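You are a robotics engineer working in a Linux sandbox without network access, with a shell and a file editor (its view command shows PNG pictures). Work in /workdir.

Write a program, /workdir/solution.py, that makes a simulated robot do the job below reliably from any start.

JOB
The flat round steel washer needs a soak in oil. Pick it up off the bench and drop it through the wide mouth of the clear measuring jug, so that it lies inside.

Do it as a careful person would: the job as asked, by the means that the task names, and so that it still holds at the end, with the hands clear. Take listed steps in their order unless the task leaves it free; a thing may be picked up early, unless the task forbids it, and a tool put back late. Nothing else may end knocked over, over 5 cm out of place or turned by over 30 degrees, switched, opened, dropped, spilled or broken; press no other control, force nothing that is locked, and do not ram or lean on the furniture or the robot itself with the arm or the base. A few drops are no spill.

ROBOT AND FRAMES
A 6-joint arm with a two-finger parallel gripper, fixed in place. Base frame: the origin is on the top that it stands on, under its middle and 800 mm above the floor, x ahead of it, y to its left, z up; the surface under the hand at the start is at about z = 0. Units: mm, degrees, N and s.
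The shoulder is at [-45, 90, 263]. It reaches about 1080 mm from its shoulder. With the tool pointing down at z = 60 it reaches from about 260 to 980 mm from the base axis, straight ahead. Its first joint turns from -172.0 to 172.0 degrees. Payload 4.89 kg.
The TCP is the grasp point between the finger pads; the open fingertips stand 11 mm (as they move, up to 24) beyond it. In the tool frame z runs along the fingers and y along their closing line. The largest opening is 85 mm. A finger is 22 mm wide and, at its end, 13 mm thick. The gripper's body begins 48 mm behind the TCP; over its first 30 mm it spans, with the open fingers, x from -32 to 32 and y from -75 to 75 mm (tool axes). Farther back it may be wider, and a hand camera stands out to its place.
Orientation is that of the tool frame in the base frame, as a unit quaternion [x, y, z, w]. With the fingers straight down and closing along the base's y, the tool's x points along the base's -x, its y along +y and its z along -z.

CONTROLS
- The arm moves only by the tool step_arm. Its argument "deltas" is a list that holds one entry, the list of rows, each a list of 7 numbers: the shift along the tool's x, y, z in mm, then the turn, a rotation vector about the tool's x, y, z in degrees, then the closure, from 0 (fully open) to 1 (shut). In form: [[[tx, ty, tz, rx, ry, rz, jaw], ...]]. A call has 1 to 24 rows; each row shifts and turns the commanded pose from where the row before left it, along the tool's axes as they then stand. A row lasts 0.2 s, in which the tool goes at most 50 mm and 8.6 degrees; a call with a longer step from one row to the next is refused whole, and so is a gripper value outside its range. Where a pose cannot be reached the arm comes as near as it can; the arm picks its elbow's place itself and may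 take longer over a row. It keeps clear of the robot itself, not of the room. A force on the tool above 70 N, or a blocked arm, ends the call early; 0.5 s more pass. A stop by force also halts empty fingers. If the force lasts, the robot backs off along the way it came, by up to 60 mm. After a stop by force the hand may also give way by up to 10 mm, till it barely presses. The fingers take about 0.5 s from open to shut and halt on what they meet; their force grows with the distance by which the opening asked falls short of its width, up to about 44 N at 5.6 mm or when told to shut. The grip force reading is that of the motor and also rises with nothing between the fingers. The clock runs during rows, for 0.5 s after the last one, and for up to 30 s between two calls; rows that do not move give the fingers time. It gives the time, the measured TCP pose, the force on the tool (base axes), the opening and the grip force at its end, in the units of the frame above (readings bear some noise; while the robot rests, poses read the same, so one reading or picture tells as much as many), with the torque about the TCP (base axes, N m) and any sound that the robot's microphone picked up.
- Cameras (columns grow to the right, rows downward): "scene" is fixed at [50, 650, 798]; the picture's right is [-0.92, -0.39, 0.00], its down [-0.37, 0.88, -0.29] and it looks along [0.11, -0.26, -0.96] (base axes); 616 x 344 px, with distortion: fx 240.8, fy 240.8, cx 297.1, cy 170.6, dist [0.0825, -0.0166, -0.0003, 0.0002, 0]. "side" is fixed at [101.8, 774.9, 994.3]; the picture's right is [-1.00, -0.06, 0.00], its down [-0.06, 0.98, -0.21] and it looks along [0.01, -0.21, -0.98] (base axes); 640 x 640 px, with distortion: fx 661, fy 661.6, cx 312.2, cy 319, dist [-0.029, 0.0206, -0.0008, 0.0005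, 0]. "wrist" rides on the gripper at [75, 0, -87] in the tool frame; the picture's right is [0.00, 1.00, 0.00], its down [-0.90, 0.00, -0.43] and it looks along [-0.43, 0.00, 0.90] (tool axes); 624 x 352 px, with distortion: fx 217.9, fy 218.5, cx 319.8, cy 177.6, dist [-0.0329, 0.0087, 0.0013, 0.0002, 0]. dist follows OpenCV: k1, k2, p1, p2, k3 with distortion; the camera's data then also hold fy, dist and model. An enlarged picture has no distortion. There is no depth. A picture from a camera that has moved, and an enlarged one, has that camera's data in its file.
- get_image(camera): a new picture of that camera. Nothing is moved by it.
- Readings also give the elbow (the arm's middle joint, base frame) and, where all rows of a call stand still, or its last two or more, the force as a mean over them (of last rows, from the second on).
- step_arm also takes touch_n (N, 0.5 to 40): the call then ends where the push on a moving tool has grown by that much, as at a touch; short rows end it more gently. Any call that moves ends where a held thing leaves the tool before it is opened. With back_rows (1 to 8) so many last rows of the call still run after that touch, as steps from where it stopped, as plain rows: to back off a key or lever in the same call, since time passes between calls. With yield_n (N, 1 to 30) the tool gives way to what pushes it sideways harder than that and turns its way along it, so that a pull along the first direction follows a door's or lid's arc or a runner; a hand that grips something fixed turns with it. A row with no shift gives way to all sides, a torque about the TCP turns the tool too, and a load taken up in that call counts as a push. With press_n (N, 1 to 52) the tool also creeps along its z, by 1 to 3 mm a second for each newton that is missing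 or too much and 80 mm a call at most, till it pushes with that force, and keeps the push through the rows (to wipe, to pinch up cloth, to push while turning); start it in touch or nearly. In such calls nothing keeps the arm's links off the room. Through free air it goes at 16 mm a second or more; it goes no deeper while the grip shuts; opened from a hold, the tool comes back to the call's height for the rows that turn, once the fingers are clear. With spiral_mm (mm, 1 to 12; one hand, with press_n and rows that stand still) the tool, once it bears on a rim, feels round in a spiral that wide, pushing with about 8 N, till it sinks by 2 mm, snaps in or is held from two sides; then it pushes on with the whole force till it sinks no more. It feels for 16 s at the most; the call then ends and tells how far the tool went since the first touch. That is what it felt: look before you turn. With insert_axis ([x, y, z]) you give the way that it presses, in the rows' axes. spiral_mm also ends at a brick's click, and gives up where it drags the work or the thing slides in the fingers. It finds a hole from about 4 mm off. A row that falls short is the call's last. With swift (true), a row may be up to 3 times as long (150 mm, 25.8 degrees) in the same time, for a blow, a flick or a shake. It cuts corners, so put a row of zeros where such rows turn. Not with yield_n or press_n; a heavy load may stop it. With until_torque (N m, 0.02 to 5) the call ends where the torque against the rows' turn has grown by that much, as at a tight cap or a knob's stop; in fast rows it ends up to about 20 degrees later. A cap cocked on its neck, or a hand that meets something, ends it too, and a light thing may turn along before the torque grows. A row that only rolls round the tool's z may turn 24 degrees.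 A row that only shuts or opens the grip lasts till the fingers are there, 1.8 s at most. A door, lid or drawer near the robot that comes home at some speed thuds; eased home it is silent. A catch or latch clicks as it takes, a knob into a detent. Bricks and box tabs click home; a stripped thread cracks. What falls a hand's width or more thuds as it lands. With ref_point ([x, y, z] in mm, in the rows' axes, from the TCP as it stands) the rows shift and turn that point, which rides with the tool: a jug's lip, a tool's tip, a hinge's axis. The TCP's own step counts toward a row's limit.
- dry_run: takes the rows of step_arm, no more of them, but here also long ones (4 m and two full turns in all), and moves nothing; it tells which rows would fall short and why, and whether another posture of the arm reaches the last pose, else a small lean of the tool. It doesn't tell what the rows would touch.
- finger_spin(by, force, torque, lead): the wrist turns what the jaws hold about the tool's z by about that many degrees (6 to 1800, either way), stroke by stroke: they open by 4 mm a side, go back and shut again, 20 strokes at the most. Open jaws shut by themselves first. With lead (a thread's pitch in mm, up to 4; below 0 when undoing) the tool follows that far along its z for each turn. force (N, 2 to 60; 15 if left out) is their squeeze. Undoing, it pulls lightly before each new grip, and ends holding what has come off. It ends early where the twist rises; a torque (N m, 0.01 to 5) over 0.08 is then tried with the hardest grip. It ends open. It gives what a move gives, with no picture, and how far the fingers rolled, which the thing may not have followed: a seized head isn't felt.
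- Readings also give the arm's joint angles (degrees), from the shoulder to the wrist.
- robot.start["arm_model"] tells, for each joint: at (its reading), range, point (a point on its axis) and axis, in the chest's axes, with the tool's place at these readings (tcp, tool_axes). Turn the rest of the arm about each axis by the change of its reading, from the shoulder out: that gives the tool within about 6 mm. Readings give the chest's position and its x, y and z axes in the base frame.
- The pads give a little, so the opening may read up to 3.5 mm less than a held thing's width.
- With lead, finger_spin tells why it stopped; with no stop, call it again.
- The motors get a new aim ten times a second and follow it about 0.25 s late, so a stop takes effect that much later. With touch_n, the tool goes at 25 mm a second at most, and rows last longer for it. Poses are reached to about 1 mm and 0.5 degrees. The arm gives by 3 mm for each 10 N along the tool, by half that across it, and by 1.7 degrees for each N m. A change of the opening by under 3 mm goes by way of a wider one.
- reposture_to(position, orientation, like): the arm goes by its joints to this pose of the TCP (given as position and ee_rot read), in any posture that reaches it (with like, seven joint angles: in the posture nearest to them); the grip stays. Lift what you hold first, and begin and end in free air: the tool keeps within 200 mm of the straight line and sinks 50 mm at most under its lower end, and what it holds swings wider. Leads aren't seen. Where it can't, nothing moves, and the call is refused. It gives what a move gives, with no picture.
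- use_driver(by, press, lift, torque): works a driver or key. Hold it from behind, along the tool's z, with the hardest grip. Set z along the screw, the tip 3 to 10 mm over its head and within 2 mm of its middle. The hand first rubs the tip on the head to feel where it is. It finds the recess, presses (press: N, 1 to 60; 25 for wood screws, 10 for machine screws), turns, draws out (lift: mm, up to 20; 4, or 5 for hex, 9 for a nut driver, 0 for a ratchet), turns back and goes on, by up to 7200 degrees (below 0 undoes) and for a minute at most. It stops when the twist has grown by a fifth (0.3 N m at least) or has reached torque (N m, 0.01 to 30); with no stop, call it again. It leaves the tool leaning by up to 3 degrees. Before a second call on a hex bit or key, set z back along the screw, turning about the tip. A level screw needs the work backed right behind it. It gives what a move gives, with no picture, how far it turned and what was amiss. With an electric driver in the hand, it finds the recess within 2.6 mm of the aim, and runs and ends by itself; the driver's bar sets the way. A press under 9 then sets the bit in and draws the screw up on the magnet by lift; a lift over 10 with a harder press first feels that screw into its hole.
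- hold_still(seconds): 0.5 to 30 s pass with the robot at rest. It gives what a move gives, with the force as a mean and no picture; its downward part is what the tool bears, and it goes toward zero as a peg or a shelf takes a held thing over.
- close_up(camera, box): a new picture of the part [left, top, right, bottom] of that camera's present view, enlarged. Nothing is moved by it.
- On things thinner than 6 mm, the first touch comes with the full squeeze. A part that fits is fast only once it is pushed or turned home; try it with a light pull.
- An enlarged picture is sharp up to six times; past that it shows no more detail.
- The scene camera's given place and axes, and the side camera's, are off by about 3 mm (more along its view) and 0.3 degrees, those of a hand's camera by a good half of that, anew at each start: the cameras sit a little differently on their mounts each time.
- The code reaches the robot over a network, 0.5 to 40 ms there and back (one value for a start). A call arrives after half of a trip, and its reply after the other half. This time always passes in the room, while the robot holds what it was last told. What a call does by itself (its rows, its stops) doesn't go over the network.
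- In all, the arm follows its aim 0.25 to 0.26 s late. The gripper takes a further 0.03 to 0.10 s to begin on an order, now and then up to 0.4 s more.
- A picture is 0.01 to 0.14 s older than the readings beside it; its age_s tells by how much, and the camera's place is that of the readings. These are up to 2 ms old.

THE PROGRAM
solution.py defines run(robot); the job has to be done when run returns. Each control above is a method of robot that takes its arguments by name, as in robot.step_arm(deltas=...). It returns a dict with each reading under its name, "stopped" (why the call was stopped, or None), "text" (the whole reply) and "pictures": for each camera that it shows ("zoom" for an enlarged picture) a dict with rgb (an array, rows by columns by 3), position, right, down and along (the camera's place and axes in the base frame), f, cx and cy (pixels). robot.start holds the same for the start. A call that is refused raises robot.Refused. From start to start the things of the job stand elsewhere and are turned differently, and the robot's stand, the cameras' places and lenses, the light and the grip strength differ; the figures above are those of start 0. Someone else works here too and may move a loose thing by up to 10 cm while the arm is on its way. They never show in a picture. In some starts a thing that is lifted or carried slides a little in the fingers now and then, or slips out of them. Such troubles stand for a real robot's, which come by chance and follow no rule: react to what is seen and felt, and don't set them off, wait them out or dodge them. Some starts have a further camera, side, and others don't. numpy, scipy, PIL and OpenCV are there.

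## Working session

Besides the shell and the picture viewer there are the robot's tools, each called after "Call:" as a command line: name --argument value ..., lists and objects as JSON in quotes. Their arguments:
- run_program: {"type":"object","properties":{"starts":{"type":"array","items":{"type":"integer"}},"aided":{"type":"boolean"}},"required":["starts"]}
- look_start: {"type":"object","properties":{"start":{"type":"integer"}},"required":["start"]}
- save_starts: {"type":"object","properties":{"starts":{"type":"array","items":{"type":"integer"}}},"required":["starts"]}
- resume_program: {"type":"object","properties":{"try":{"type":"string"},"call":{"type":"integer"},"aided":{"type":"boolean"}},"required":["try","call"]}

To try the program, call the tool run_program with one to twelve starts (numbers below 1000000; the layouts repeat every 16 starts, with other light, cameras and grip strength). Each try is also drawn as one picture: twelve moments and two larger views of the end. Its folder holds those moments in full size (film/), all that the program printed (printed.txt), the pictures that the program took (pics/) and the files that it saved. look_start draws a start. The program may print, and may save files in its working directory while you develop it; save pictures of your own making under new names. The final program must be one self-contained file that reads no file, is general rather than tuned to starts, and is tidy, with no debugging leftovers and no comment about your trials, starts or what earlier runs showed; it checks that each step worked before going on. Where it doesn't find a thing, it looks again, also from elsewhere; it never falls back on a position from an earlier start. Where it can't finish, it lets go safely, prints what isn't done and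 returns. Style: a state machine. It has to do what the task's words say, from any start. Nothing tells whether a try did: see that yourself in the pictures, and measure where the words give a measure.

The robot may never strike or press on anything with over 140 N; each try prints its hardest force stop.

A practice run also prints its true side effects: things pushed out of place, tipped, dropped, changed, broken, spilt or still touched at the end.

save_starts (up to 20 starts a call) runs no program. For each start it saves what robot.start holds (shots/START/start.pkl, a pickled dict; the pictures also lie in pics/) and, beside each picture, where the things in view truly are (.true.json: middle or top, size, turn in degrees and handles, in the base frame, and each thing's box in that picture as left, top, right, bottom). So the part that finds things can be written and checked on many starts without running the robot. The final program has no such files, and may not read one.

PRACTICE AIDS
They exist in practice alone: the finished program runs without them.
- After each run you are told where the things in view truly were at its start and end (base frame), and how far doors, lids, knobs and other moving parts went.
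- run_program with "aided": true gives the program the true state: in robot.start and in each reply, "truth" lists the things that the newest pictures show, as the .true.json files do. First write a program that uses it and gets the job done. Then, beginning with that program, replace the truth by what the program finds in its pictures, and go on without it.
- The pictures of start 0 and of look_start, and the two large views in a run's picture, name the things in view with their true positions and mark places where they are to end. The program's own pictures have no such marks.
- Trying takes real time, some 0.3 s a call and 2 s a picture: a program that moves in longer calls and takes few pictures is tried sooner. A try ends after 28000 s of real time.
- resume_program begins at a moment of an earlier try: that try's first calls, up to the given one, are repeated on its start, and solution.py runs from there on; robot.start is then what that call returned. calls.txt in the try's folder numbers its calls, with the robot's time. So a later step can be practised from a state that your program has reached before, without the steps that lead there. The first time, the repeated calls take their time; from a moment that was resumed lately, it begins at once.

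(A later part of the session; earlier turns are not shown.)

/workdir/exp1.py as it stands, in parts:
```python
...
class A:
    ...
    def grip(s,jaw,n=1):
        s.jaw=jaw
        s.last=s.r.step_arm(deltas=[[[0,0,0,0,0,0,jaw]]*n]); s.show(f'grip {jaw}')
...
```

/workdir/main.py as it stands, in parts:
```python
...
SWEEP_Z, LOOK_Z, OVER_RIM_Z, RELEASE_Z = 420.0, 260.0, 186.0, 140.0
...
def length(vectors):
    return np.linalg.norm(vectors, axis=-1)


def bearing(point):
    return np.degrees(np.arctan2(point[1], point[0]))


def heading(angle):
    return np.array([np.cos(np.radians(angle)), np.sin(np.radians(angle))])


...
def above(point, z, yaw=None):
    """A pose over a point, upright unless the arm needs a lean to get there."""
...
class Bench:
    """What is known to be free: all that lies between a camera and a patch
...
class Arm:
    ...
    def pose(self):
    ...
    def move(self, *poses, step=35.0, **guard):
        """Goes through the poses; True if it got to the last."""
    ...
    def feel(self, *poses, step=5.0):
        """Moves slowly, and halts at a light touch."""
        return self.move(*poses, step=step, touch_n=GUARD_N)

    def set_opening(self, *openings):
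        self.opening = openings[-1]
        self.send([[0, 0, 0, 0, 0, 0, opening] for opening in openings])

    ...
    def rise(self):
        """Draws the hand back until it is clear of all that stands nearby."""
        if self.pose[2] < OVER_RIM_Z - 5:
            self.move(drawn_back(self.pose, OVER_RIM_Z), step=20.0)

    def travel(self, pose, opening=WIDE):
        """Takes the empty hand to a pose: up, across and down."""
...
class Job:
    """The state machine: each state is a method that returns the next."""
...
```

```bash
cd /workdir && grep -v -E "bright|yellow" runs/064_start155/log.txt | cut -c1-150
```

```text
    cams ['zoom']
view_jug->view_washer t31 pose[187.3, 665.4, 258.5, 74.3, 0.2, -0.4] w85.3 f0.0 washer[169.0, 534.0] jug[206.0, 798.7] 
view_washer->plan t33 pose[169.6, 533.4, 259.1, 72.5, -0.2, -0.1] w85.3 f0.1 washer[169.0, 534.5] jug[206.0, 798.7] 
plan->reach t33 pose[169.6, 533.4, 259.1, 72.5, -0.2, -0.1] w85.3 f0.1 washer[169.0, 534.5] jug[206.0, 798.7] 
   grip [170.1, 535.5, 24.0, 42.5, -0.0, -0.0] end [69.0, 744.5] n 14
   stop [169.7, 536.5, 102.6] [0.3, -0.8, 1.3] stopped in row 19: the force on  
reach->view_washer t40 pose[169.7, 536.5, 102.6, 42.5, 0.0, -0.4] w35.4 f0.3 washer[169.0, 534.5] jug[206.0, 798.7] 
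view_washer->plan t44 pose[168.6, 534.6, 260.2, 72.3, -0.2, 0.0] w85.1 f0.0 washer[169.0, 534.5] jug[206.0, 798.7] 
plan->reach t44 pose[168.6, 534.6, 260.2, 72.3, -0.2, 0.0] w85.1 f0.0 washer[169.0, 534.5] jug[206.0, 798.7] 
   grip [164.8, 532.8, 24.0, 22.5, -0.0, -0.0] end [69.0, 744.5] n 14
   stop [164.8, 533.3, 59.6] [0.2, 0.7, 1.9] stopped in row 2: the force on t 
reach->view_washer t56 pose[164.8, 533.3, 59.6, 22.4, -0.2, 0.1] w36.3 f0.1 washer[169.5, 532.5] jug[206.0, 798.7] 
view_washer->plan t61 pose[169.5, 532.3, 260.0, 72.8, 0.4, -0.1] w85.2 f0.0 washer[169.0, 534.5] jug[206.0, 798.7] 
plan->reach t61 pose[169.5, 532.3, 260.0, 72.8, 0.4, -0.1] w85.2 f0.0 washer[169.0, 534.5] jug[206.0, 798.7] 
   grip [173.6, 537.4, 26.1, 32.5, -13.5, -8.6] end [69.0, 744.5] n 14
   stop [165.4, 531.9, 59.7] [-0.1, -0.7, 0.4] stopped in row 2: the force on t 
reach->view_washer t72 pose[165.4, 531.9, 59.7, 32.5, -13.5, -8.4] w36.3 f0.0 washer[169.5, 533.5] jug[206.0, 798.7] 
view_washer->plan t77 pose[170.3, 533.7, 260.4, 72.3, 0.3, 0.2] w85.4 f0.2 washer[169.0, 534.5] jug[206.0, 798.7] 
plan->reach t77 pose[170.3, 533.7, 260.4, 72.3, 0.3, 0.2] w85.4 f0.2 washer[169.0, 534.5] jug[206.0, 798.7] 
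   grip [168.0, 534.6, 26.3, -7.5, -29.7, 3.9] end [69.0, 744.5] n 14
   stop [154.6, 537.4, 52.3] [0.1, 0.3, -0.3] stopped in row 4: the force on t 
reach->slide_in t90 pose[154.6, 537.4, 52.3, -7.5, -30.0, 4.1] w36.4 f0.1 washer[169.0, 534.5] jug[206.0, 798.7] 
   stop [167.8, 534.0, 25.6] [0.4, 1.6, -0.2] stopped in row 6: the force on t 
slide_in->grasp t98 pose[167.8, 534.0, 25.6, -7.6, -29.7, 3.7] w36.6 f0.1 washer[169.0, 534.5] jug[206.0, 798.7] 
   stop [168.0, 533.9, 25.9] [-0.5, -0.2, 0.5] stopped in row 2: the force on t 
grasp->pull t104 pose[167.9, 533.8, 26.2, -7.6, -29.7, 3.8] w23.5 f7.0 washer[169.0, 534.5] jug[206.0, 798.7] 
pull->view_washer t108 pose[107.9, 564.3, 31.5, -7.6, -29.7, 3.8] w35.3 f0.1 washer[109.0, 565.0] jug[206.0, 798.7] 
view_washer->plan t115 pose[108.9, 565.4, 258.5, 79.5, 0.3, 0.2] w85.3 f0.0 washer[109.5, 566.5] jug[206.0, 798.7] 
plan->reach t115 pose[108.9, 565.4, 258.5, 79.5, 0.3, 0.2] w85.3 f0.0 washer[109.5, 566.5] jug[206.0, 798.7] 
   grip [111.0, 566.2, 24.0, -10.9, -0.0, 0.0] end [69.5, 736.5] n 10
   stop [111.7, 563.8, 23.2] [-0.8, 0.5, -0.1] stopped in row 9: the force on t 
reach->grasp t130 pose[111.7, 563.8, 23.2, -11.0, 0.0, 0.0] w36.0 f0.0 washer[110.0, 564.0] jug[206.0, 798.7] 
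   stop [111.6, 563.8, 23.8] [-0.6, 0.6, -0.4] stopped in row 2: the force on t 
grasp->carry t136 pose[111.6, 563.6, 24.0, -11.0, 0.0, 0.0] w23.2 f4.9 washer[110.0, 564.0] jug[206.0, 798.7] 
   stop [70.3, 735.5, 158.1] [0.2, 0.0, 0.0] stopped in row 12: the held thin 
carry->recover t149 pose[70.3, 735.4, 157.8, -11.0, 0.0, 0.0] w21.9 f0.2 washer[110.0, 564.0] jug[206.0, 798.7] 
recover->view_washer t150 pose[70.3, 735.4, 157.8, -11.0, 0.0, 0.0] w35.9 f0.1 washer[70.3, 735.4] jug[206.0, 798.7] 
view_washer->plan t155 pose[70.8, 735.6, 260.3, 84.6, 0.2, -0.0] w85.2 f0.0 washer[76.8, 749.4] jug[206.0, 798.7] 
plan->reach t155 pose[70.8, 735.6, 260.3, 84.6, 0.2, -0.0] w85.2 f0.0 washer[76.8, 749.4] jug[206.0, 798.7] 
   grip [77.2, 750.8, 24.0, 74.1, -0.0, -0.0] end [56.8, 789.4] n 3
   stop [77.7, 751.4, 23.0] [-0.6, 0.4, 1.3] stopped in row 9: the force on t 
reach->grasp t169 pose[77.7, 751.4, 23.0, 74.0, -0.1, -0.2] w36.3 f0.0 washer[77.3, 748.9] jug[206.0, 798.7] 
   stop [78.3, 751.1, 23.7] [0.7, -0.2, 1.7] stopped in row 3: the force on t 
grasp->carry t174 pose[78.3, 751.1, 23.9, 73.5, -0.0, -0.2] w23.8 f4.9 washer[77.3, 748.9] jug[206.0, 798.7] 
carry->recover t176 pose[77.9, 750.1, 58.1, 74.5, 0.2, 0.1] w22.2 f0.0 washer[77.3, 748.9] jug[206.0, 798.7] 
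recover->view_washer t177 pose[78.1, 750.8, 58.4, 74.5, 0.2, 0.1] w36.1 f0.1 washer[77.3, 748.9] jug[206.0, 798.7] 
view_washer->plan t181 pose[77.6, 749.2, 259.9, 84.1, 0.2, -0.0] w85.2 f0.0 washer[76.3, 748.4] jug[206.0, 798.7] 
plan->reach t181 pose[77.6, 749.2, 259.9, 84.1, 0.2, -0.0] w85.2 f0.0 washer[76.3, 748.4] jug[206.0, 798.7] 
   grip [76.7, 749.8, 24.0, 74.2, -0.0, -0.0] end [66.3, 748.4] n 2
   stop [76.9, 750.7, 22.9] [-0.5, 0.5, 0.2] stopped in row 8: the force on t 
reach->grasp t194 pose[76.9, 750.7, 22.9, 74.3, 0.1, -0.1] w35.8 f0.0 washer[76.8, 748.4] jug[206.0, 798.7] 
   stop [76.6, 750.0, 23.7] [0.3, -1.1, 0.7] stopped in row 3: the force on t 
grasp->carry t200 pose[77.1, 750.1, 24.1, 74.2, 0.2, 0.3] w23.5 f14.9 washer[76.8, 748.4] jug[206.0, 798.7] 
   stop [77.6, 750.7, 32.6] [0.0, -0.5, 0.5] stopped in row 3: the held thing 
carry->recover t202 pose[77.6, 750.5, 32.2, 74.2, 0.4, 0.4] w21.8 f0.1 washer[76.8, 748.4] jug[206.0, 798.7] 
recover->view_washer t203 pose[77.6, 750.5, 32.1, 74.2, 0.4, 0.4] w35.9 f0.0 washer[76.8, 748.4] jug[206.0, 798.7] 
view_washer->plan t207 pose[76.9, 748.7, 261.3, 84.2, -0.0, -0.5] w85.2 f0.0 washer[73.3, 749.4] jug[206.0, 798.7] 
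plan->reach t207 pose[76.9, 748.7, 261.3, 84.2, -0.0, -0.5] w85.2 f0.0 washer[73.3, 749.4] jug[206.0, 798.7] 
   grip [73.9, 750.8, 24.0, 64.4, -0.0, -0.0] end [73.3, 749.4] n 1
   stop [75.2, 749.2, 23.0] [0.2, -1.0, 0.6] stopped in row 9: the force on t 
reach->grasp t220 pose[75.2, 749.2, 23.0, 64.6, -0.1, -0.3] w36.5 f0.2 washer[74.3, 748.9] jug[206.0, 798.7] 
   stop [75.4, 749.4, 23.9] [0.5, -0.6, 1.3] stopped in row 3: the force on t 
grasp->carry t225 pose[75.4, 749.4, 24.1, 64.5, -0.1, -0.2] w23.9 f6.7 washer[74.3, 748.9] jug[206.0, 798.7] 
   stop [73.6, 750.4, 166.0] [0.5, 0.3, 1.3] stopped in row 13: the held thin 
carry->recover t232 pose[73.5, 750.0, 165.1, 64.5, -0.3, 0.2] w21.8 f0.1 washer[74.3, 748.9] jug[206.0, 798.7] 
recover->view_washer t232 pose[73.5, 750.0, 165.0, 64.5, -0.3, 0.2] w35.9 f0.1 washer[74.3, 748.9] jug[206.0, 798.7] 
view_washer->plan t236 pose[74.4, 748.6, 260.0, 84.2, -0.2, 0.0] w85.3 f0.1 washer[93.3, 738.4] jug[206.0, 798.7] 
plan->reach t236 pose[74.4, 748.6, 260.0, 84.2, -0.2, 0.0] w85.3 f0.1 washer[93.3, 738.4] jug[206.0, 798.7] 
   grip [93.7, 739.8, 24.0, 72.8, -0.0, -0.0] end [73.3, 738.4] n 3
   stop [94.0, 739.6, 23.1] [-0.1, 0.9, 0.4] stopped in row 8: the force on t 
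reach->grasp t249 pose[94.0, 739.6, 23.1, 72.9, 0.2, -0.1] w36.4 f0.0 washer[93.8, 738.4] jug[206.0, 798.7] 
   stop [94.4, 740.1, 23.8] [0.4, -0.2, 0.3] stopped in row 2: the force on t 
grasp->carry t254 pose[94.3, 740.0, 24.1, 72.9, 0.2, -0.1] w23.3 f6.3 washer[93.8, 738.4] jug[206.0, 798.7] 
carry->recover t255 pose[94.4, 740.1, 59.2, 72.9, -0.1, 0.2] w22.0 f0.1 washer[93.8, 738.4] jug[206.0, 798.7] 
recover->view_washer t256 pose[94.4, 740.1, 59.1, 72.9, -0.1, 0.2] w36.2 f0.1 washer[93.8, 738.4] jug[206.0, 798.7] 
view_washer->plan t260 pose[94.3, 738.2, 259.7, 82.8, 0.2, -0.0] w85.4 f0.0 washer[92.3, 738.4] jug[206.0, 798.7] 
plan->reach t260 pose[94.3, 738.2, 259.7, 82.8, 0.2, -0.0] w85.4 f0.0 washer[92.3, 738.4] jug[206.0, 798.7] 
   grip [92.7, 739.8, 24.0, 72.9, -0.0, -0.0] end [72.3, 738.4] n 3
   stop [92.6, 738.9, 23.1] [0.0, -0.6, -0.1] stopped in row 8: the force on t 
reach->grasp t273 pose[92.6, 738.9, 23.1, 72.8, 0.2, 0.1] w36.2 f0.1 washer[92.8, 738.4] jug[206.0, 798.7] 
   stop [92.6, 739.1, 23.8] [-0.5, -0.2, -0.1] stopped in row 2: the force on t 
grasp->carry t278 pose[92.6, 739.1, 24.0, 72.8, 0.2, 0.1] w23.3 f5.7 washer[92.8, 738.4] jug[206.0, 798.7] 
carry->recover t279 pose[93.0, 738.9, 59.0, 72.8, -0.2, 0.3] w21.8 f0.0 washer[92.8, 738.4] jug[206.0, 798.7] 
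recover->view_washer t280 pose[93.0, 738.9, 58.9, 72.8, -0.4, -0.2] w36.0 f0.1 washer[92.8, 738.4] jug[206.0, 798.7] 
view_washer->plan t284 pose[92.9, 738.6, 260.1, 83.0, 0.3, 0.3] w84.8 f0.0 washer[93.3, 737.4] jug[206.0, 798.7] 
plan->reach t284 pose[92.9, 738.6, 260.1, 83.0, 0.3, 0.3] w84.8 f0.0 washer[93.3, 737.4] jug[206.0, 798.7] 
   grip [93.7, 738.8, 24.0, 72.8, -0.0, -0.0] end [73.3, 737.4] n 3
   stop [94.4, 738.9, 23.0] [0.4, 0.6, 0.0] stopped in row 9: the force on t 
reach->grasp t298 pose[94.4, 738.9, 23.0, 72.6, -0.0, -0.2] w35.7 f0.0 washer[93.8, 736.9] jug[206.0, 798.7] 
   stop [94.7, 738.7, 23.7] [-0.3, -0.1, 0.3] stopped in row 2: the force on t 
grasp->carry t303 pose[94.7, 738.7, 23.9, 72.9, -0.0, -0.2] w24.0 f4.7 washer[93.8, 736.9] jug[206.0, 798.7] 
carry->recover t305 pose[94.6, 738.7, 59.3, 72.9, -0.0, -0.2] w21.9 f0.0 washer[93.8, 736.9] jug[206.0, 798.7] 
recover->view_washer t306 pose[94.1, 737.7, 59.3, 72.9, -0.0, -0.2] w35.9 f0.0 washer[93.8, 736.9] jug[206.0, 798.7] 
view_washer->plan t310 pose[94.4, 737.4, 260.2, 82.5, 0.1, 0.1] w85.0 f0.1 washer[88.8, 738.4] jug[206.0, 798.7] 
plan->reach t310 pose[94.4, 737.4, 260.2, 82.5, 0.1, 0.1] w85.0 f0.1 washer[88.8, 738.4] jug[206.0, 798.7] 
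   grip [89.2, 739.8, 24.0, 73.1, -0.0, -0.0] end [68.8, 738.4] n 3
   stop [90.1, 740.1, 23.1] [0.5, 0.0, 1.2] stopped in row 8: the force on t 
reach->grasp t324 pose[90.1, 740.1, 23.1, 73.0, 0.2, 0.3] w35.7 f0.0 washer[89.3, 737.9] jug[206.0, 798.7] 
   stop [90.1, 740.2, 23.9] [-0.9, -0.4, 1.1] stopped in row 3: the force on t 
grasp->carry t330 pose[90.0, 740.2, 24.1, 73.0, 0.1, 0.4] w23.5 f6.0 washer[89.3, 737.9] jug[206.0, 798.7] 
carry->drop t336 pose[69.3, 737.9, 186.4, 73.0, 0.1, 0.2] w23.5 f5.4 washer[89.3, 737.9] jug[206.0, 798.7] 
drop->view_washer t346 pose[206.4, 799.2, 141.6, 73.0, 0.2, 0.3] w32.1 f0.1 washer[207.0, 799.7] jug[207.0, 799.7] thud
view_washer->finish t349 pose[207.2, 800.6, 260.2, 75.8, 0.0, 0.0] w84.9 f0.1 washer[205.0, 798.7] jug[207.0, 799.7] 
finish->None t352 pose[208.1, 800.4, 300.6, 75.7, 0.0, 0.0] w84.9 f0.0 washer[205.0, 798.7] jug[207.0, 799.7] 
```

```bash
cd /workdir && cp main.py main_v11.py && cat > under.py <<'E'


# ---- stress harness (development only): put the washer before the glands, push the module over it, let the program fetch it
def _under():
    tl = open('events.txt', 'w'); memo = {}
    say = lambda *a: print(*a, file=tl, flush=True)
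    def get(self, name, near):
        L = [t for c in ('wrist', 'side') for t in self.robot.get_image(camera=c)['truth'] if t['name'] == name]
        return min(L, key=lambda t: length(np.array(t['centre'][:2]) - near)) if L else None
    def frame(m): return np.array(m['centre'][:2], float), heading(m['yaw']), heading(m['yaw'] + 90)
    real_carry = Job.carry
    def carry(self):
        arm = self.arm
        if 'rng' not in memo:
            memo['rng'] = np.random.default_rng(int(self.home * 100)); memo['n'] = 0; memo['home'] = self.washer
        rng = memo['rng']
        arm.move(above(arm.pose, OVER_RIM_Z, self.grip[3]), step=12.)
        if not arm.holding: return self.recover
        m = get(self, 'electronic module', memo['home'])
        if 'm' in memo:
            m0 = memo.pop('m')
            say('   fetched: tries', self.tries, 'slides', self.slides, 'module moved %.0f turned %.0f' % (length(np.subtract(m['centre'], m0['centre'])), m['yaw'] - m0['yaw']))
        memo.setdefault('first', m)
        if memo['n'] == 2 or m is None: return self.finish
        c, a, s = frame(m); c0 = frame(memo['first'])[0]
        along, depth = rng.uniform(-65, 65), rng.uniform(-12, 15)
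        p = c - s * (77 + 26) + a * along; yaw = bearing(s)
        arm.move(above(p, OVER_RIM_Z, yaw), step=15.)
        if arm.holding: arm.feel(above(p, 28, yaw))
        if not arm.holding: return self.recover
        arm.set_opening(30); arm.rise(); memo['n'] += 1
        far = c + s * (77 + 25); arm.travel(above(far, OVER_RIM_Z, bearing(s)), 0.)
        arm.feel(above(far, 62, bearing(s))); arm.move(above(c + s * (77 + 11 - 26 - depth), 62, bearing(s)), step=4., touch_n=30); arm.move(above(far, 62, bearing(s)), step=10.)
        self.washer, self.blocked, self.tries, self.slides, self.bench = p, [], 0, 0, Bench()
        arm.travel(above(p, LOOK_Z)); m = memo['m'] = get(self, 'electronic module', p); t = get(self, 'washer', p); c, a, s = frame(m)
        w = np.array(t['centre'][:2]) if t else p
        say('washer', 'seen' if t else 'hidden', 'along %.0f' % ((w - c) @ a), 'behind tips %.0f' % ((w - c) @ s + 77))
        return self.view_jug
    carry.__name__ = 'carry'; Job.carry = carry
    real_finish = Job.finish
    def finish(self):
        if 'm' in memo:
            m = get(self, 'electronic module', memo['home']); m0 = memo['m']
            say('   FAILED', self.problem, 'tries', self.tries, 'slides', self.slides, 'module moved %.0f' % length(np.subtract(m['centre'], m0['centre'])))
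        return real_finish(self)
    finish.__name__ = 'finish'; Job.finish = finish
_under()
E
cat main.py under.py devlog.py > solution.py
```

```text
(no output)
```

Call:
run_program --starts '[1,4,5,7,9,12,13,17]' --aided true

```text
start 1: the program ran to its end; ended at 254 s after 192 calls; force stops 0; side effects: none; picture: runs/065_start1/film.png
truly, at the start (base frame, mm): washer middle [-20.0, 744.0, 1.0], turned 11.0 degrees; measuring jug middle [118.0, 785.0, 73.0], turned -114.0 degrees; lid thumb screw middle [277.0, 547.0, 69.0], turned -94.0 degrees; lid thumb screw middle [165.0, 555.0, 69.0], turned -94.0 degrees; module lid middle [215.0, 470.0, 70.0], turned -94.0 degrees; lid thumb screw middle [265.0, 385.0, 69.0], turned -94.0 degrees; lid thumb screw middle [482.0, 648.0, 69.0], turned -66.0 degrees; lid thumb screw middle [154.0, 393.0, 69.0], turned -94.0 degrees; electronic module middle [203.0, 471.0, 30.0], turned -94.0 degrees; lid thumb screw middle [416.0, 796.0, 69.0], turned -66.0 degrees; module lid middle [500.0, 745.0, 70.0], turned -66.0 degrees; ink pad middle [460.0, 385.0, 8.0], turned -90.0 degrees; electronic module middle [489.0, 740.0, 30.0], turned -66.0 degrees; lid thumb screw middle [584.0, 694.0, 69.0], turned -66.0 degrees
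truly, at the end (base frame, mm): washer middle [111.0, 528.0, 1.0], turned -6.0 degrees; measuring jug middle [118.0, 785.0, 73.0], turned -114.0 degrees; lid thumb screw middle [186.0, 555.0, 69.0], turned -94.0 degrees; module lid middle [237.0, 470.0, 70.0], turned -94.0 degrees; lid thumb screw middle [175.0, 393.0, 69.0], turned -94.0 degrees; lid thumb screw middle [298.0, 547.0, 69.0], turned -94.0 degrees; electronic module middle [225.0, 471.0, 30.0], turned -94.0 degrees; bolt middle [-10.0, 571.0, 9.0], turned -90.0 degrees; lid thumb screw middle [287.0, 386.0, 69.0], turned -94.0 degrees; left bench drawer middle [20.0, 450.0, -125.0], slid to 0.0 (shut 0.0, open 360.0)
truly, parts that move: left bench drawer slides from 0 (shut) to 360 (open) mm: 0 at the start, 0 to 0 on the way, 0 at the end; red nest clamp turns from -2 (shut) to 95 (open) degrees: 95 at the start, 95 to 95 on the way, 95 at the end; contact pins slides from 0 (shut) to 2 (open) mm: -0 at the start, -0 to -0 on the way, -0 at the end
Done: the washer lies in the jug.

start 4: the program ran to its end; ended at 226 s after 160 calls; force stops 0; side effects: none; picture: runs/065_start4/film.png
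truly, at the start (base frame, mm): washer middle [358.0, 488.0, 1.0], turned -147.0 degrees; measuring jug middle [712.0, 504.0, 73.0], turned 114.0 degrees; lid thumb screw middle [422.0, 205.0, 69.0], turned -139.0 degrees; lid thumb screw middle [544.0, 311.0, 69.0], turned -139.0 degrees; bolt middle [414.0, 429.0, 9.0], turned -135.0 degrees; module lid middle [520.0, 216.0, 70.0], turned -139.0 degrees; lid thumb screw middle [495.0, 120.0, 69.0], turned -139.0 degrees; electronic module middle [512.0, 225.0, 30.0], turned -139.0 degrees
truly, at the end (base frame, mm): washer middle [413.0, 266.0, 1.0], turned 84.0 degrees; measuring jug middle [712.0, 504.0, 73.0], turned 114.0 degrees; lid thumb screw middle [421.0, 210.0, 69.0], turned -139.0 degrees; module lid middle [519.0, 221.0, 70.0], turned -139.0 degrees; lid thumb screw middle [544.0, 316.0, 69.0], turned -139.0 degrees; lid thumb screw middle [494.0, 126.0, 69.0], turned -139.0 degrees; electronic module middle [511.0, 230.0, 30.0], turned -139.0 degrees; lid thumb screw middle [617.0, 231.0, 69.0], turned -139.0 degrees; bolt middle [414.0, 429.0, 9.0], turned -135.0 degrees; contact pins middle [346.0, -21.0, 16.0], slid to -0.0 (shut 0.0, open 2.0); left bench drawer middle [368.0, 339.0, -125.0], slid to 0.0 (shut 0.0, open 360.0); red nest clamp middle [234.0, -134.0, 222.0], turned to 95.0 degrees (shut -2.0, open 95.0)
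truly, parts that move: left bench drawer slides from 0 (shut) to 360 (open) mm: 0 at the start, 0 to 0 on the way, 0 at the end; contact pins slides from 0 (shut) to 2 (open) mm: -0 at the start, -0 to -0 on the way, -0 at the end; bench scale tare button slides from 0 (shut) to 2 (open) mm: -0 at the start, -0 to -0 on the way, -0 at the end; red nest clamp turns from -2 (shut) to 95 (open) degrees: 95 at the start, 95 to 95 on the way, 95 at the end
Done: the washer lies in the jug.

start 5: the program ran to its end; ended at 312 s after 220 calls; force stops 0; side effects: none; picture: runs/065_start5/film.png
truly, at the start (base frame, mm): washer middle [370.0, 524.0, 1.0], turned 47.0 degrees; measuring jug middle [744.0, 539.0, 73.0], turned 89.0 degrees; lid thumb screw middle [422.0, 205.0, 69.0], turned -139.0 degrees; module lid middle [520.0, 216.0, 70.0], turned -139.0 degrees; lid thumb screw middle [495.0, 120.0, 69.0], turned -139.0 degrees; lid thumb screw middle [544.0, 311.0, 69.0], turned -139.0 degrees; lid thumb screw middle [618.0, 227.0, 69.0], turned -139.0 degrees; electronic module middle [512.0, 225.0, 30.0], turned -139.0 degrees
truly, at the end (base frame, mm): washer middle [444.0, 379.0, 1.0], turned 55.0 degrees; measuring jug middle [744.0, 539.0, 73.0], turned 89.0 degrees; lid thumb screw middle [550.0, 312.0, 69.0], turned -139.0 degrees; lid thumb screw middle [427.0, 206.0, 69.0], turned -139.0 degrees; module lid middle [525.0, 217.0, 70.0], turned -139.0 degrees; bolt middle [380.0, 327.0, 9.0], turned -135.0 degrees; lid thumb screw middle [623.0, 227.0, 69.0], turned -139.0 degrees; electronic module middle [517.0, 226.0, 30.0], turned -139.0 degrees; lid thumb screw middle [501.0, 121.0, 69.0], turned -139.0 degrees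; left bench drawer middle [368.0, 339.0, -125.0], slid to 0.0 (shut 0.0, open 360.0)
truly, parts that move: left bench drawer slides from 0 (shut) to 360 (open) mm: 0 at the start, 0 to 0 on the way, 0 at the end; contact pins slides from 0 (shut) to 2 (open) mm: -0 at the start, -0 to -0 on the way, -0 at the end; bench scale tare button slides from 0 (shut) to 2 (open) mm: -0 at the start, -0 to -0 on the way, -0 at the end
Done: the washer lies in the jug.

start 7: the program ran to its end; ended at 284 s after 200 calls; force stops 0; side effects: none; picture: runs/065_start7/film.png
truly, at the start (base frame, mm): washer middle [-15.0, 719.0, 1.0], turned 38.0 degrees; measuring jug middle [167.0, 782.0, 73.0], turned -66.0 degrees; lid thumb screw middle [203.0, 443.0, 69.0], turned -94.0 degrees; module lid middle [265.0, 520.0, 70.0], turned -94.0 degrees; lid thumb screw middle [215.0, 605.0, 69.0], turned -94.0 degrees; lid thumb screw middle [315.0, 435.0, 69.0], turned -94.0 degrees; electronic module middle [253.0, 521.0, 30.0], turned -94.0 degrees; lid thumb screw middle [327.0, 597.0, 69.0], turned -94.0 degrees; bolt middle [-90.0, 500.0, 9.0], turned -90.0 degrees; red nest clamp middle [310.0, 71.0, 222.0], turned to 95.0 degrees (shut -2.0, open 95.0)
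truly, at the end (base frame, mm): washer middle [157.0, 480.0, 1.0], turned 91.0 degrees; measuring jug middle [167.0, 782.0, 73.0], turned -66.0 degrees; lid thumb screw middle [228.0, 444.0, 69.0], turned -94.0 degrees; module lid middle [289.0, 521.0, 70.0], turned -94.0 degrees; lid thumb screw middle [239.0, 606.0, 69.0], turned -94.0 degrees; lid thumb screw middle [340.0, 436.0, 69.0], turned -94.0 degrees; electronic module middle [277.0, 522.0, 30.0], turned -94.0 degrees; lid thumb screw middle [351.0, 598.0, 69.0], turned -94.0 degrees; bolt middle [-90.0, 500.0, 9.0], turned -90.0 degrees; left bench drawer middle [70.0, 500.0, -125.0], slid to 0.0 (shut 0.0, open 360.0); red nest clamp middle [310.0, 71.0, 222.0], turned to 95.0 degrees (shut -2.0, open 95.0); ink pad middle [510.0, 435.0, 8.0], turned -90.0 degrees
truly, parts that move: red nest clamp turns from -2 (shut) to 95 (open) degrees: 95 at the start, 95 to 95 on the way, 95 at the end; left bench drawer slides from 0 (shut) to 360 (open) mm: 0 at the start, 0 to 0 on the way, 0 at the end
Done: the washer lies in the jug.

start 9: the program ran to its end; ended at 371 s after 278 calls; force stops 0; side effects: none; picture: runs/065_start9/film.png
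truly, at the start (base frame, mm): washer middle [81.0, 663.0, 1.0], turned -71.0 degrees; measuring jug middle [265.0, 669.0, 73.0], turned 178.0 degrees; lid thumb screw middle [215.0, 555.0, 69.0], turned -94.0 degrees; module lid middle [265.0, 470.0, 70.0], turned -94.0 degrees; lid thumb screw middle [204.0, 393.0, 69.0], turned -94.0 degrees; lid thumb screw middle [327.0, 547.0, 69.0], turned -94.0 degrees; lid thumb screw middle [315.0, 385.0, 69.0], turned -94.0 degrees; electronic module middle [253.0, 471.0, 30.0], turned -94.0 degrees
truly, at the end (base frame, mm): washer middle [157.0, 438.0, 1.0], turned -98.0 degrees; measuring jug middle [265.0, 669.0, 73.0], turned 178.0 degrees; lid thumb screw middle [222.0, 395.0, 69.0], turned -94.0 degrees; lid thumb screw middle [234.0, 556.0, 69.0], turned -94.0 degrees; module lid middle [283.0, 472.0, 70.0], turned -94.0 degrees; lid thumb screw middle [333.0, 387.0, 69.0], turned -94.0 degrees; electronic module middle [271.0, 472.0, 30.0], turned -94.0 degrees; lid thumb screw middle [345.0, 548.0, 69.0], turned -94.0 degrees; bolt middle [-69.0, 450.0, 9.0], turned -90.0 degrees; contact pins middle [310.0, 180.0, 16.0], slid to -0.0 (shut 0.0, open 2.0); left bench drawer middle [70.0, 450.0, -125.0], slid to 0.0 (shut 0.0, open 360.0); ink pad middle [510.0, 385.0, 8.0], turned -90.0 degrees
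truly, parts that move: left bench drawer slides from 0 (shut) to 360 (open) mm: 0 at the start, 0 to 0 on the way, 0 at the end; contact pins slides from 0 (shut) to 2 (open) mm: -0 at the start, -0 to -0 on the way, -0 at the end; bench scale tare button slides from 0 (shut) to 2 (open) mm: -0 at the start, -0 to -0 on the way, -0 at the end; red nest clamp turns from -2 (shut) to 95 (open) degrees: 95 at the start, 95 to 95 on the way, 95 at the end
Done: the washer lies in the jug.

start 12: the program ran to its end; ended at 292 s after 213 calls; force stops 0; side effects: none; picture: runs/065_start12/film.png
truly, at the start (base frame, mm): washer middle [230.0, 317.0, 1.0], turned -64.0 degrees; measuring jug middle [682.0, 366.0, 73.0], turned -140.0 degrees; lid thumb screw middle [457.0, 169.0, 69.0], turned -139.0 degrees; lid thumb screw middle [531.0, 85.0, 69.0], turned -139.0 degrees; module lid middle [555.0, 180.0, 70.0], turned -139.0 degrees; red nest clamp middle [269.0, -169.0, 222.0], turned to 95.0 degrees (shut -2.0, open 95.0); lid thumb screw middle [579.0, 276.0, 69.0], turned -139.0 degrees; electronic module middle [547.0, 189.0, 30.0], turned -139.0 degrees; lid thumb screw middle [653.0, 191.0, 69.0], turned -139.0 degrees
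truly, at the end (base frame, mm): washer middle [498.0, 278.0, 1.0], turned -33.0 degrees; measuring jug middle [682.0, 366.0, 73.0], turned -140.0 degrees; lid thumb screw middle [592.0, 261.0, 69.0], turned -138.0 degrees; lid thumb screw middle [472.0, 153.0, 69.0], turned -138.0 degrees; module lid middle [570.0, 166.0, 70.0], turned -138.0 degrees; lid thumb screw middle [667.0, 178.0, 69.0], turned -138.0 degrees; electronic module middle [562.0, 174.0, 30.0], turned -138.0 degrees; lid thumb screw middle [547.0, 70.0, 69.0], turned -138.0 degrees; bolt middle [320.0, 387.0, 9.0], turned -135.0 degrees; left bench drawer middle [403.0, 304.0, -125.0], slid to 0.0 (shut 0.0, open 360.0)
truly, parts that move: red nest clamp turns from -2 (shut) to 95 (open) degrees: 95 at the start, 95 to 95 on the way, 95 at the end; left bench drawer slides from 0 (shut) to 360 (open) mm: 0 at the start, 0 to 0 on the way, 0 at the end; contact pins slides from 0 (shut) to 2 (open) mm: -0 at the start, -0 to -0 on the way, -0 at the end; bench scale tare button slides from 0 (shut) to 2 (open) mm: -0 at the start, -0 to -0 on the way, -0 at the end
Done: the washer lies in the jug.

start 13: the program ran to its end; ended at 370 s after 267 calls; force stops 0; side effects: none; picture: runs/065_start13/film.png
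truly, at the start (base frame, mm): washer middle [131.0, 721.0, 1.0], turned -1.0 degrees; measuring jug middle [179.0, 880.0, 73.0], turned 126.0 degrees; lid thumb screw middle [215.0, 605.0, 69.0], turned -94.0 degrees; module lid middle [265.0, 520.0, 70.0], turned -94.0 degrees; lid thumb screw middle [327.0, 597.0, 69.0], turned -94.0 degrees; lid thumb screw middle [204.0, 443.0, 69.0], turned -94.0 degrees; lid thumb screw middle [315.0, 435.0, 69.0], turned -94.0 degrees; electronic module middle [253.0, 521.0, 30.0], turned -94.0 degrees; bolt middle [40.0, 437.0, 9.0], turned -90.0 degrees
truly, at the end (base frame, mm): washer middle [164.0, 554.0, 1.0], turned -94.0 degrees; measuring jug middle [179.0, 880.0, 73.0], turned 126.0 degrees; lid thumb screw middle [235.0, 604.0, 69.0], turned -94.0 degrees; lid thumb screw middle [223.0, 442.0, 69.0], turned -94.0 degrees; module lid middle [285.0, 519.0, 70.0], turned -94.0 degrees; lid thumb screw middle [347.0, 596.0, 69.0], turned -94.0 degrees; electronic module middle [273.0, 520.0, 30.0], turned -94.0 degrees; lid thumb screw middle [335.0, 434.0, 69.0], turned -94.0 degrees; bolt middle [40.0, 437.0, 9.0], turned -90.0 degrees; left bench drawer middle [70.0, 500.0, -125.0], slid to 0.0 (shut 0.0, open 360.0)
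truly, parts that move: left bench drawer slides from 0 (shut) to 360 (open) mm: 0 at the start, 0 to 0 on the way, 0 at the end; contact pins slides from 0 (shut) to 2 (open) mm: -0 at the start, -0 to -0 on the way, -0 at the end
Done: the washer lies in the jug.

start 17: the program ran to its end; ended at 261 s after 185 calls; force stops 0; side effects: none; picture: runs/065_start17/film.png
truly, at the start (base frame, mm): washer middle [-20.0, 744.0, 1.0], turned 11.0 degrees; measuring jug middle [118.0, 785.0, 73.0], turned -114.0 degrees; lid thumb screw middle [165.0, 555.0, 69.0], turned -94.0 degrees; module lid middle [215.0, 470.0, 70.0], turned -94.0 degrees; lid thumb screw middle [277.0, 547.0, 69.0], turned -94.0 degrees; lid thumb screw middle [153.0, 393.0, 69.0], turned -94.0 degrees; lid thumb screw middle [265.0, 385.0, 69.0], turned -94.0 degrees; electronic module middle [203.0, 471.0, 30.0], turned -94.0 degrees; bolt middle [-10.0, 571.0, 9.0], turned -90.0 degrees
truly, at the end (base frame, mm): washer middle [108.0, 466.0, 1.0], turned 93.0 degrees; measuring jug middle [118.0, 785.0, 73.0], turned -114.0 degrees; lid thumb screw middle [174.0, 393.0, 69.0], turned -94.0 degrees; lid thumb screw middle [186.0, 555.0, 69.0], turned -94.0 degrees; module lid middle [236.0, 470.0, 70.0], turned -94.0 degrees; lid thumb screw middle [286.0, 385.0, 69.0], turned -94.0 degrees; electronic module middle [224.0, 471.0, 30.0], turned -94.0 degrees; lid thumb screw middle [298.0, 547.0, 69.0], turned -94.0 degrees; bolt middle [-10.0, 571.0, 9.0], turned -90.0 degrees; left bench drawer middle [20.0, 450.0, -125.0], slid to 0.0 (shut 0.0, open 360.0)
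truly, parts that move: left bench drawer slides from 0 (shut) to 360 (open) mm: 0 at the start, 0 to 0 on the way, 0 at the end
Done: the washer lies in the jug.
```

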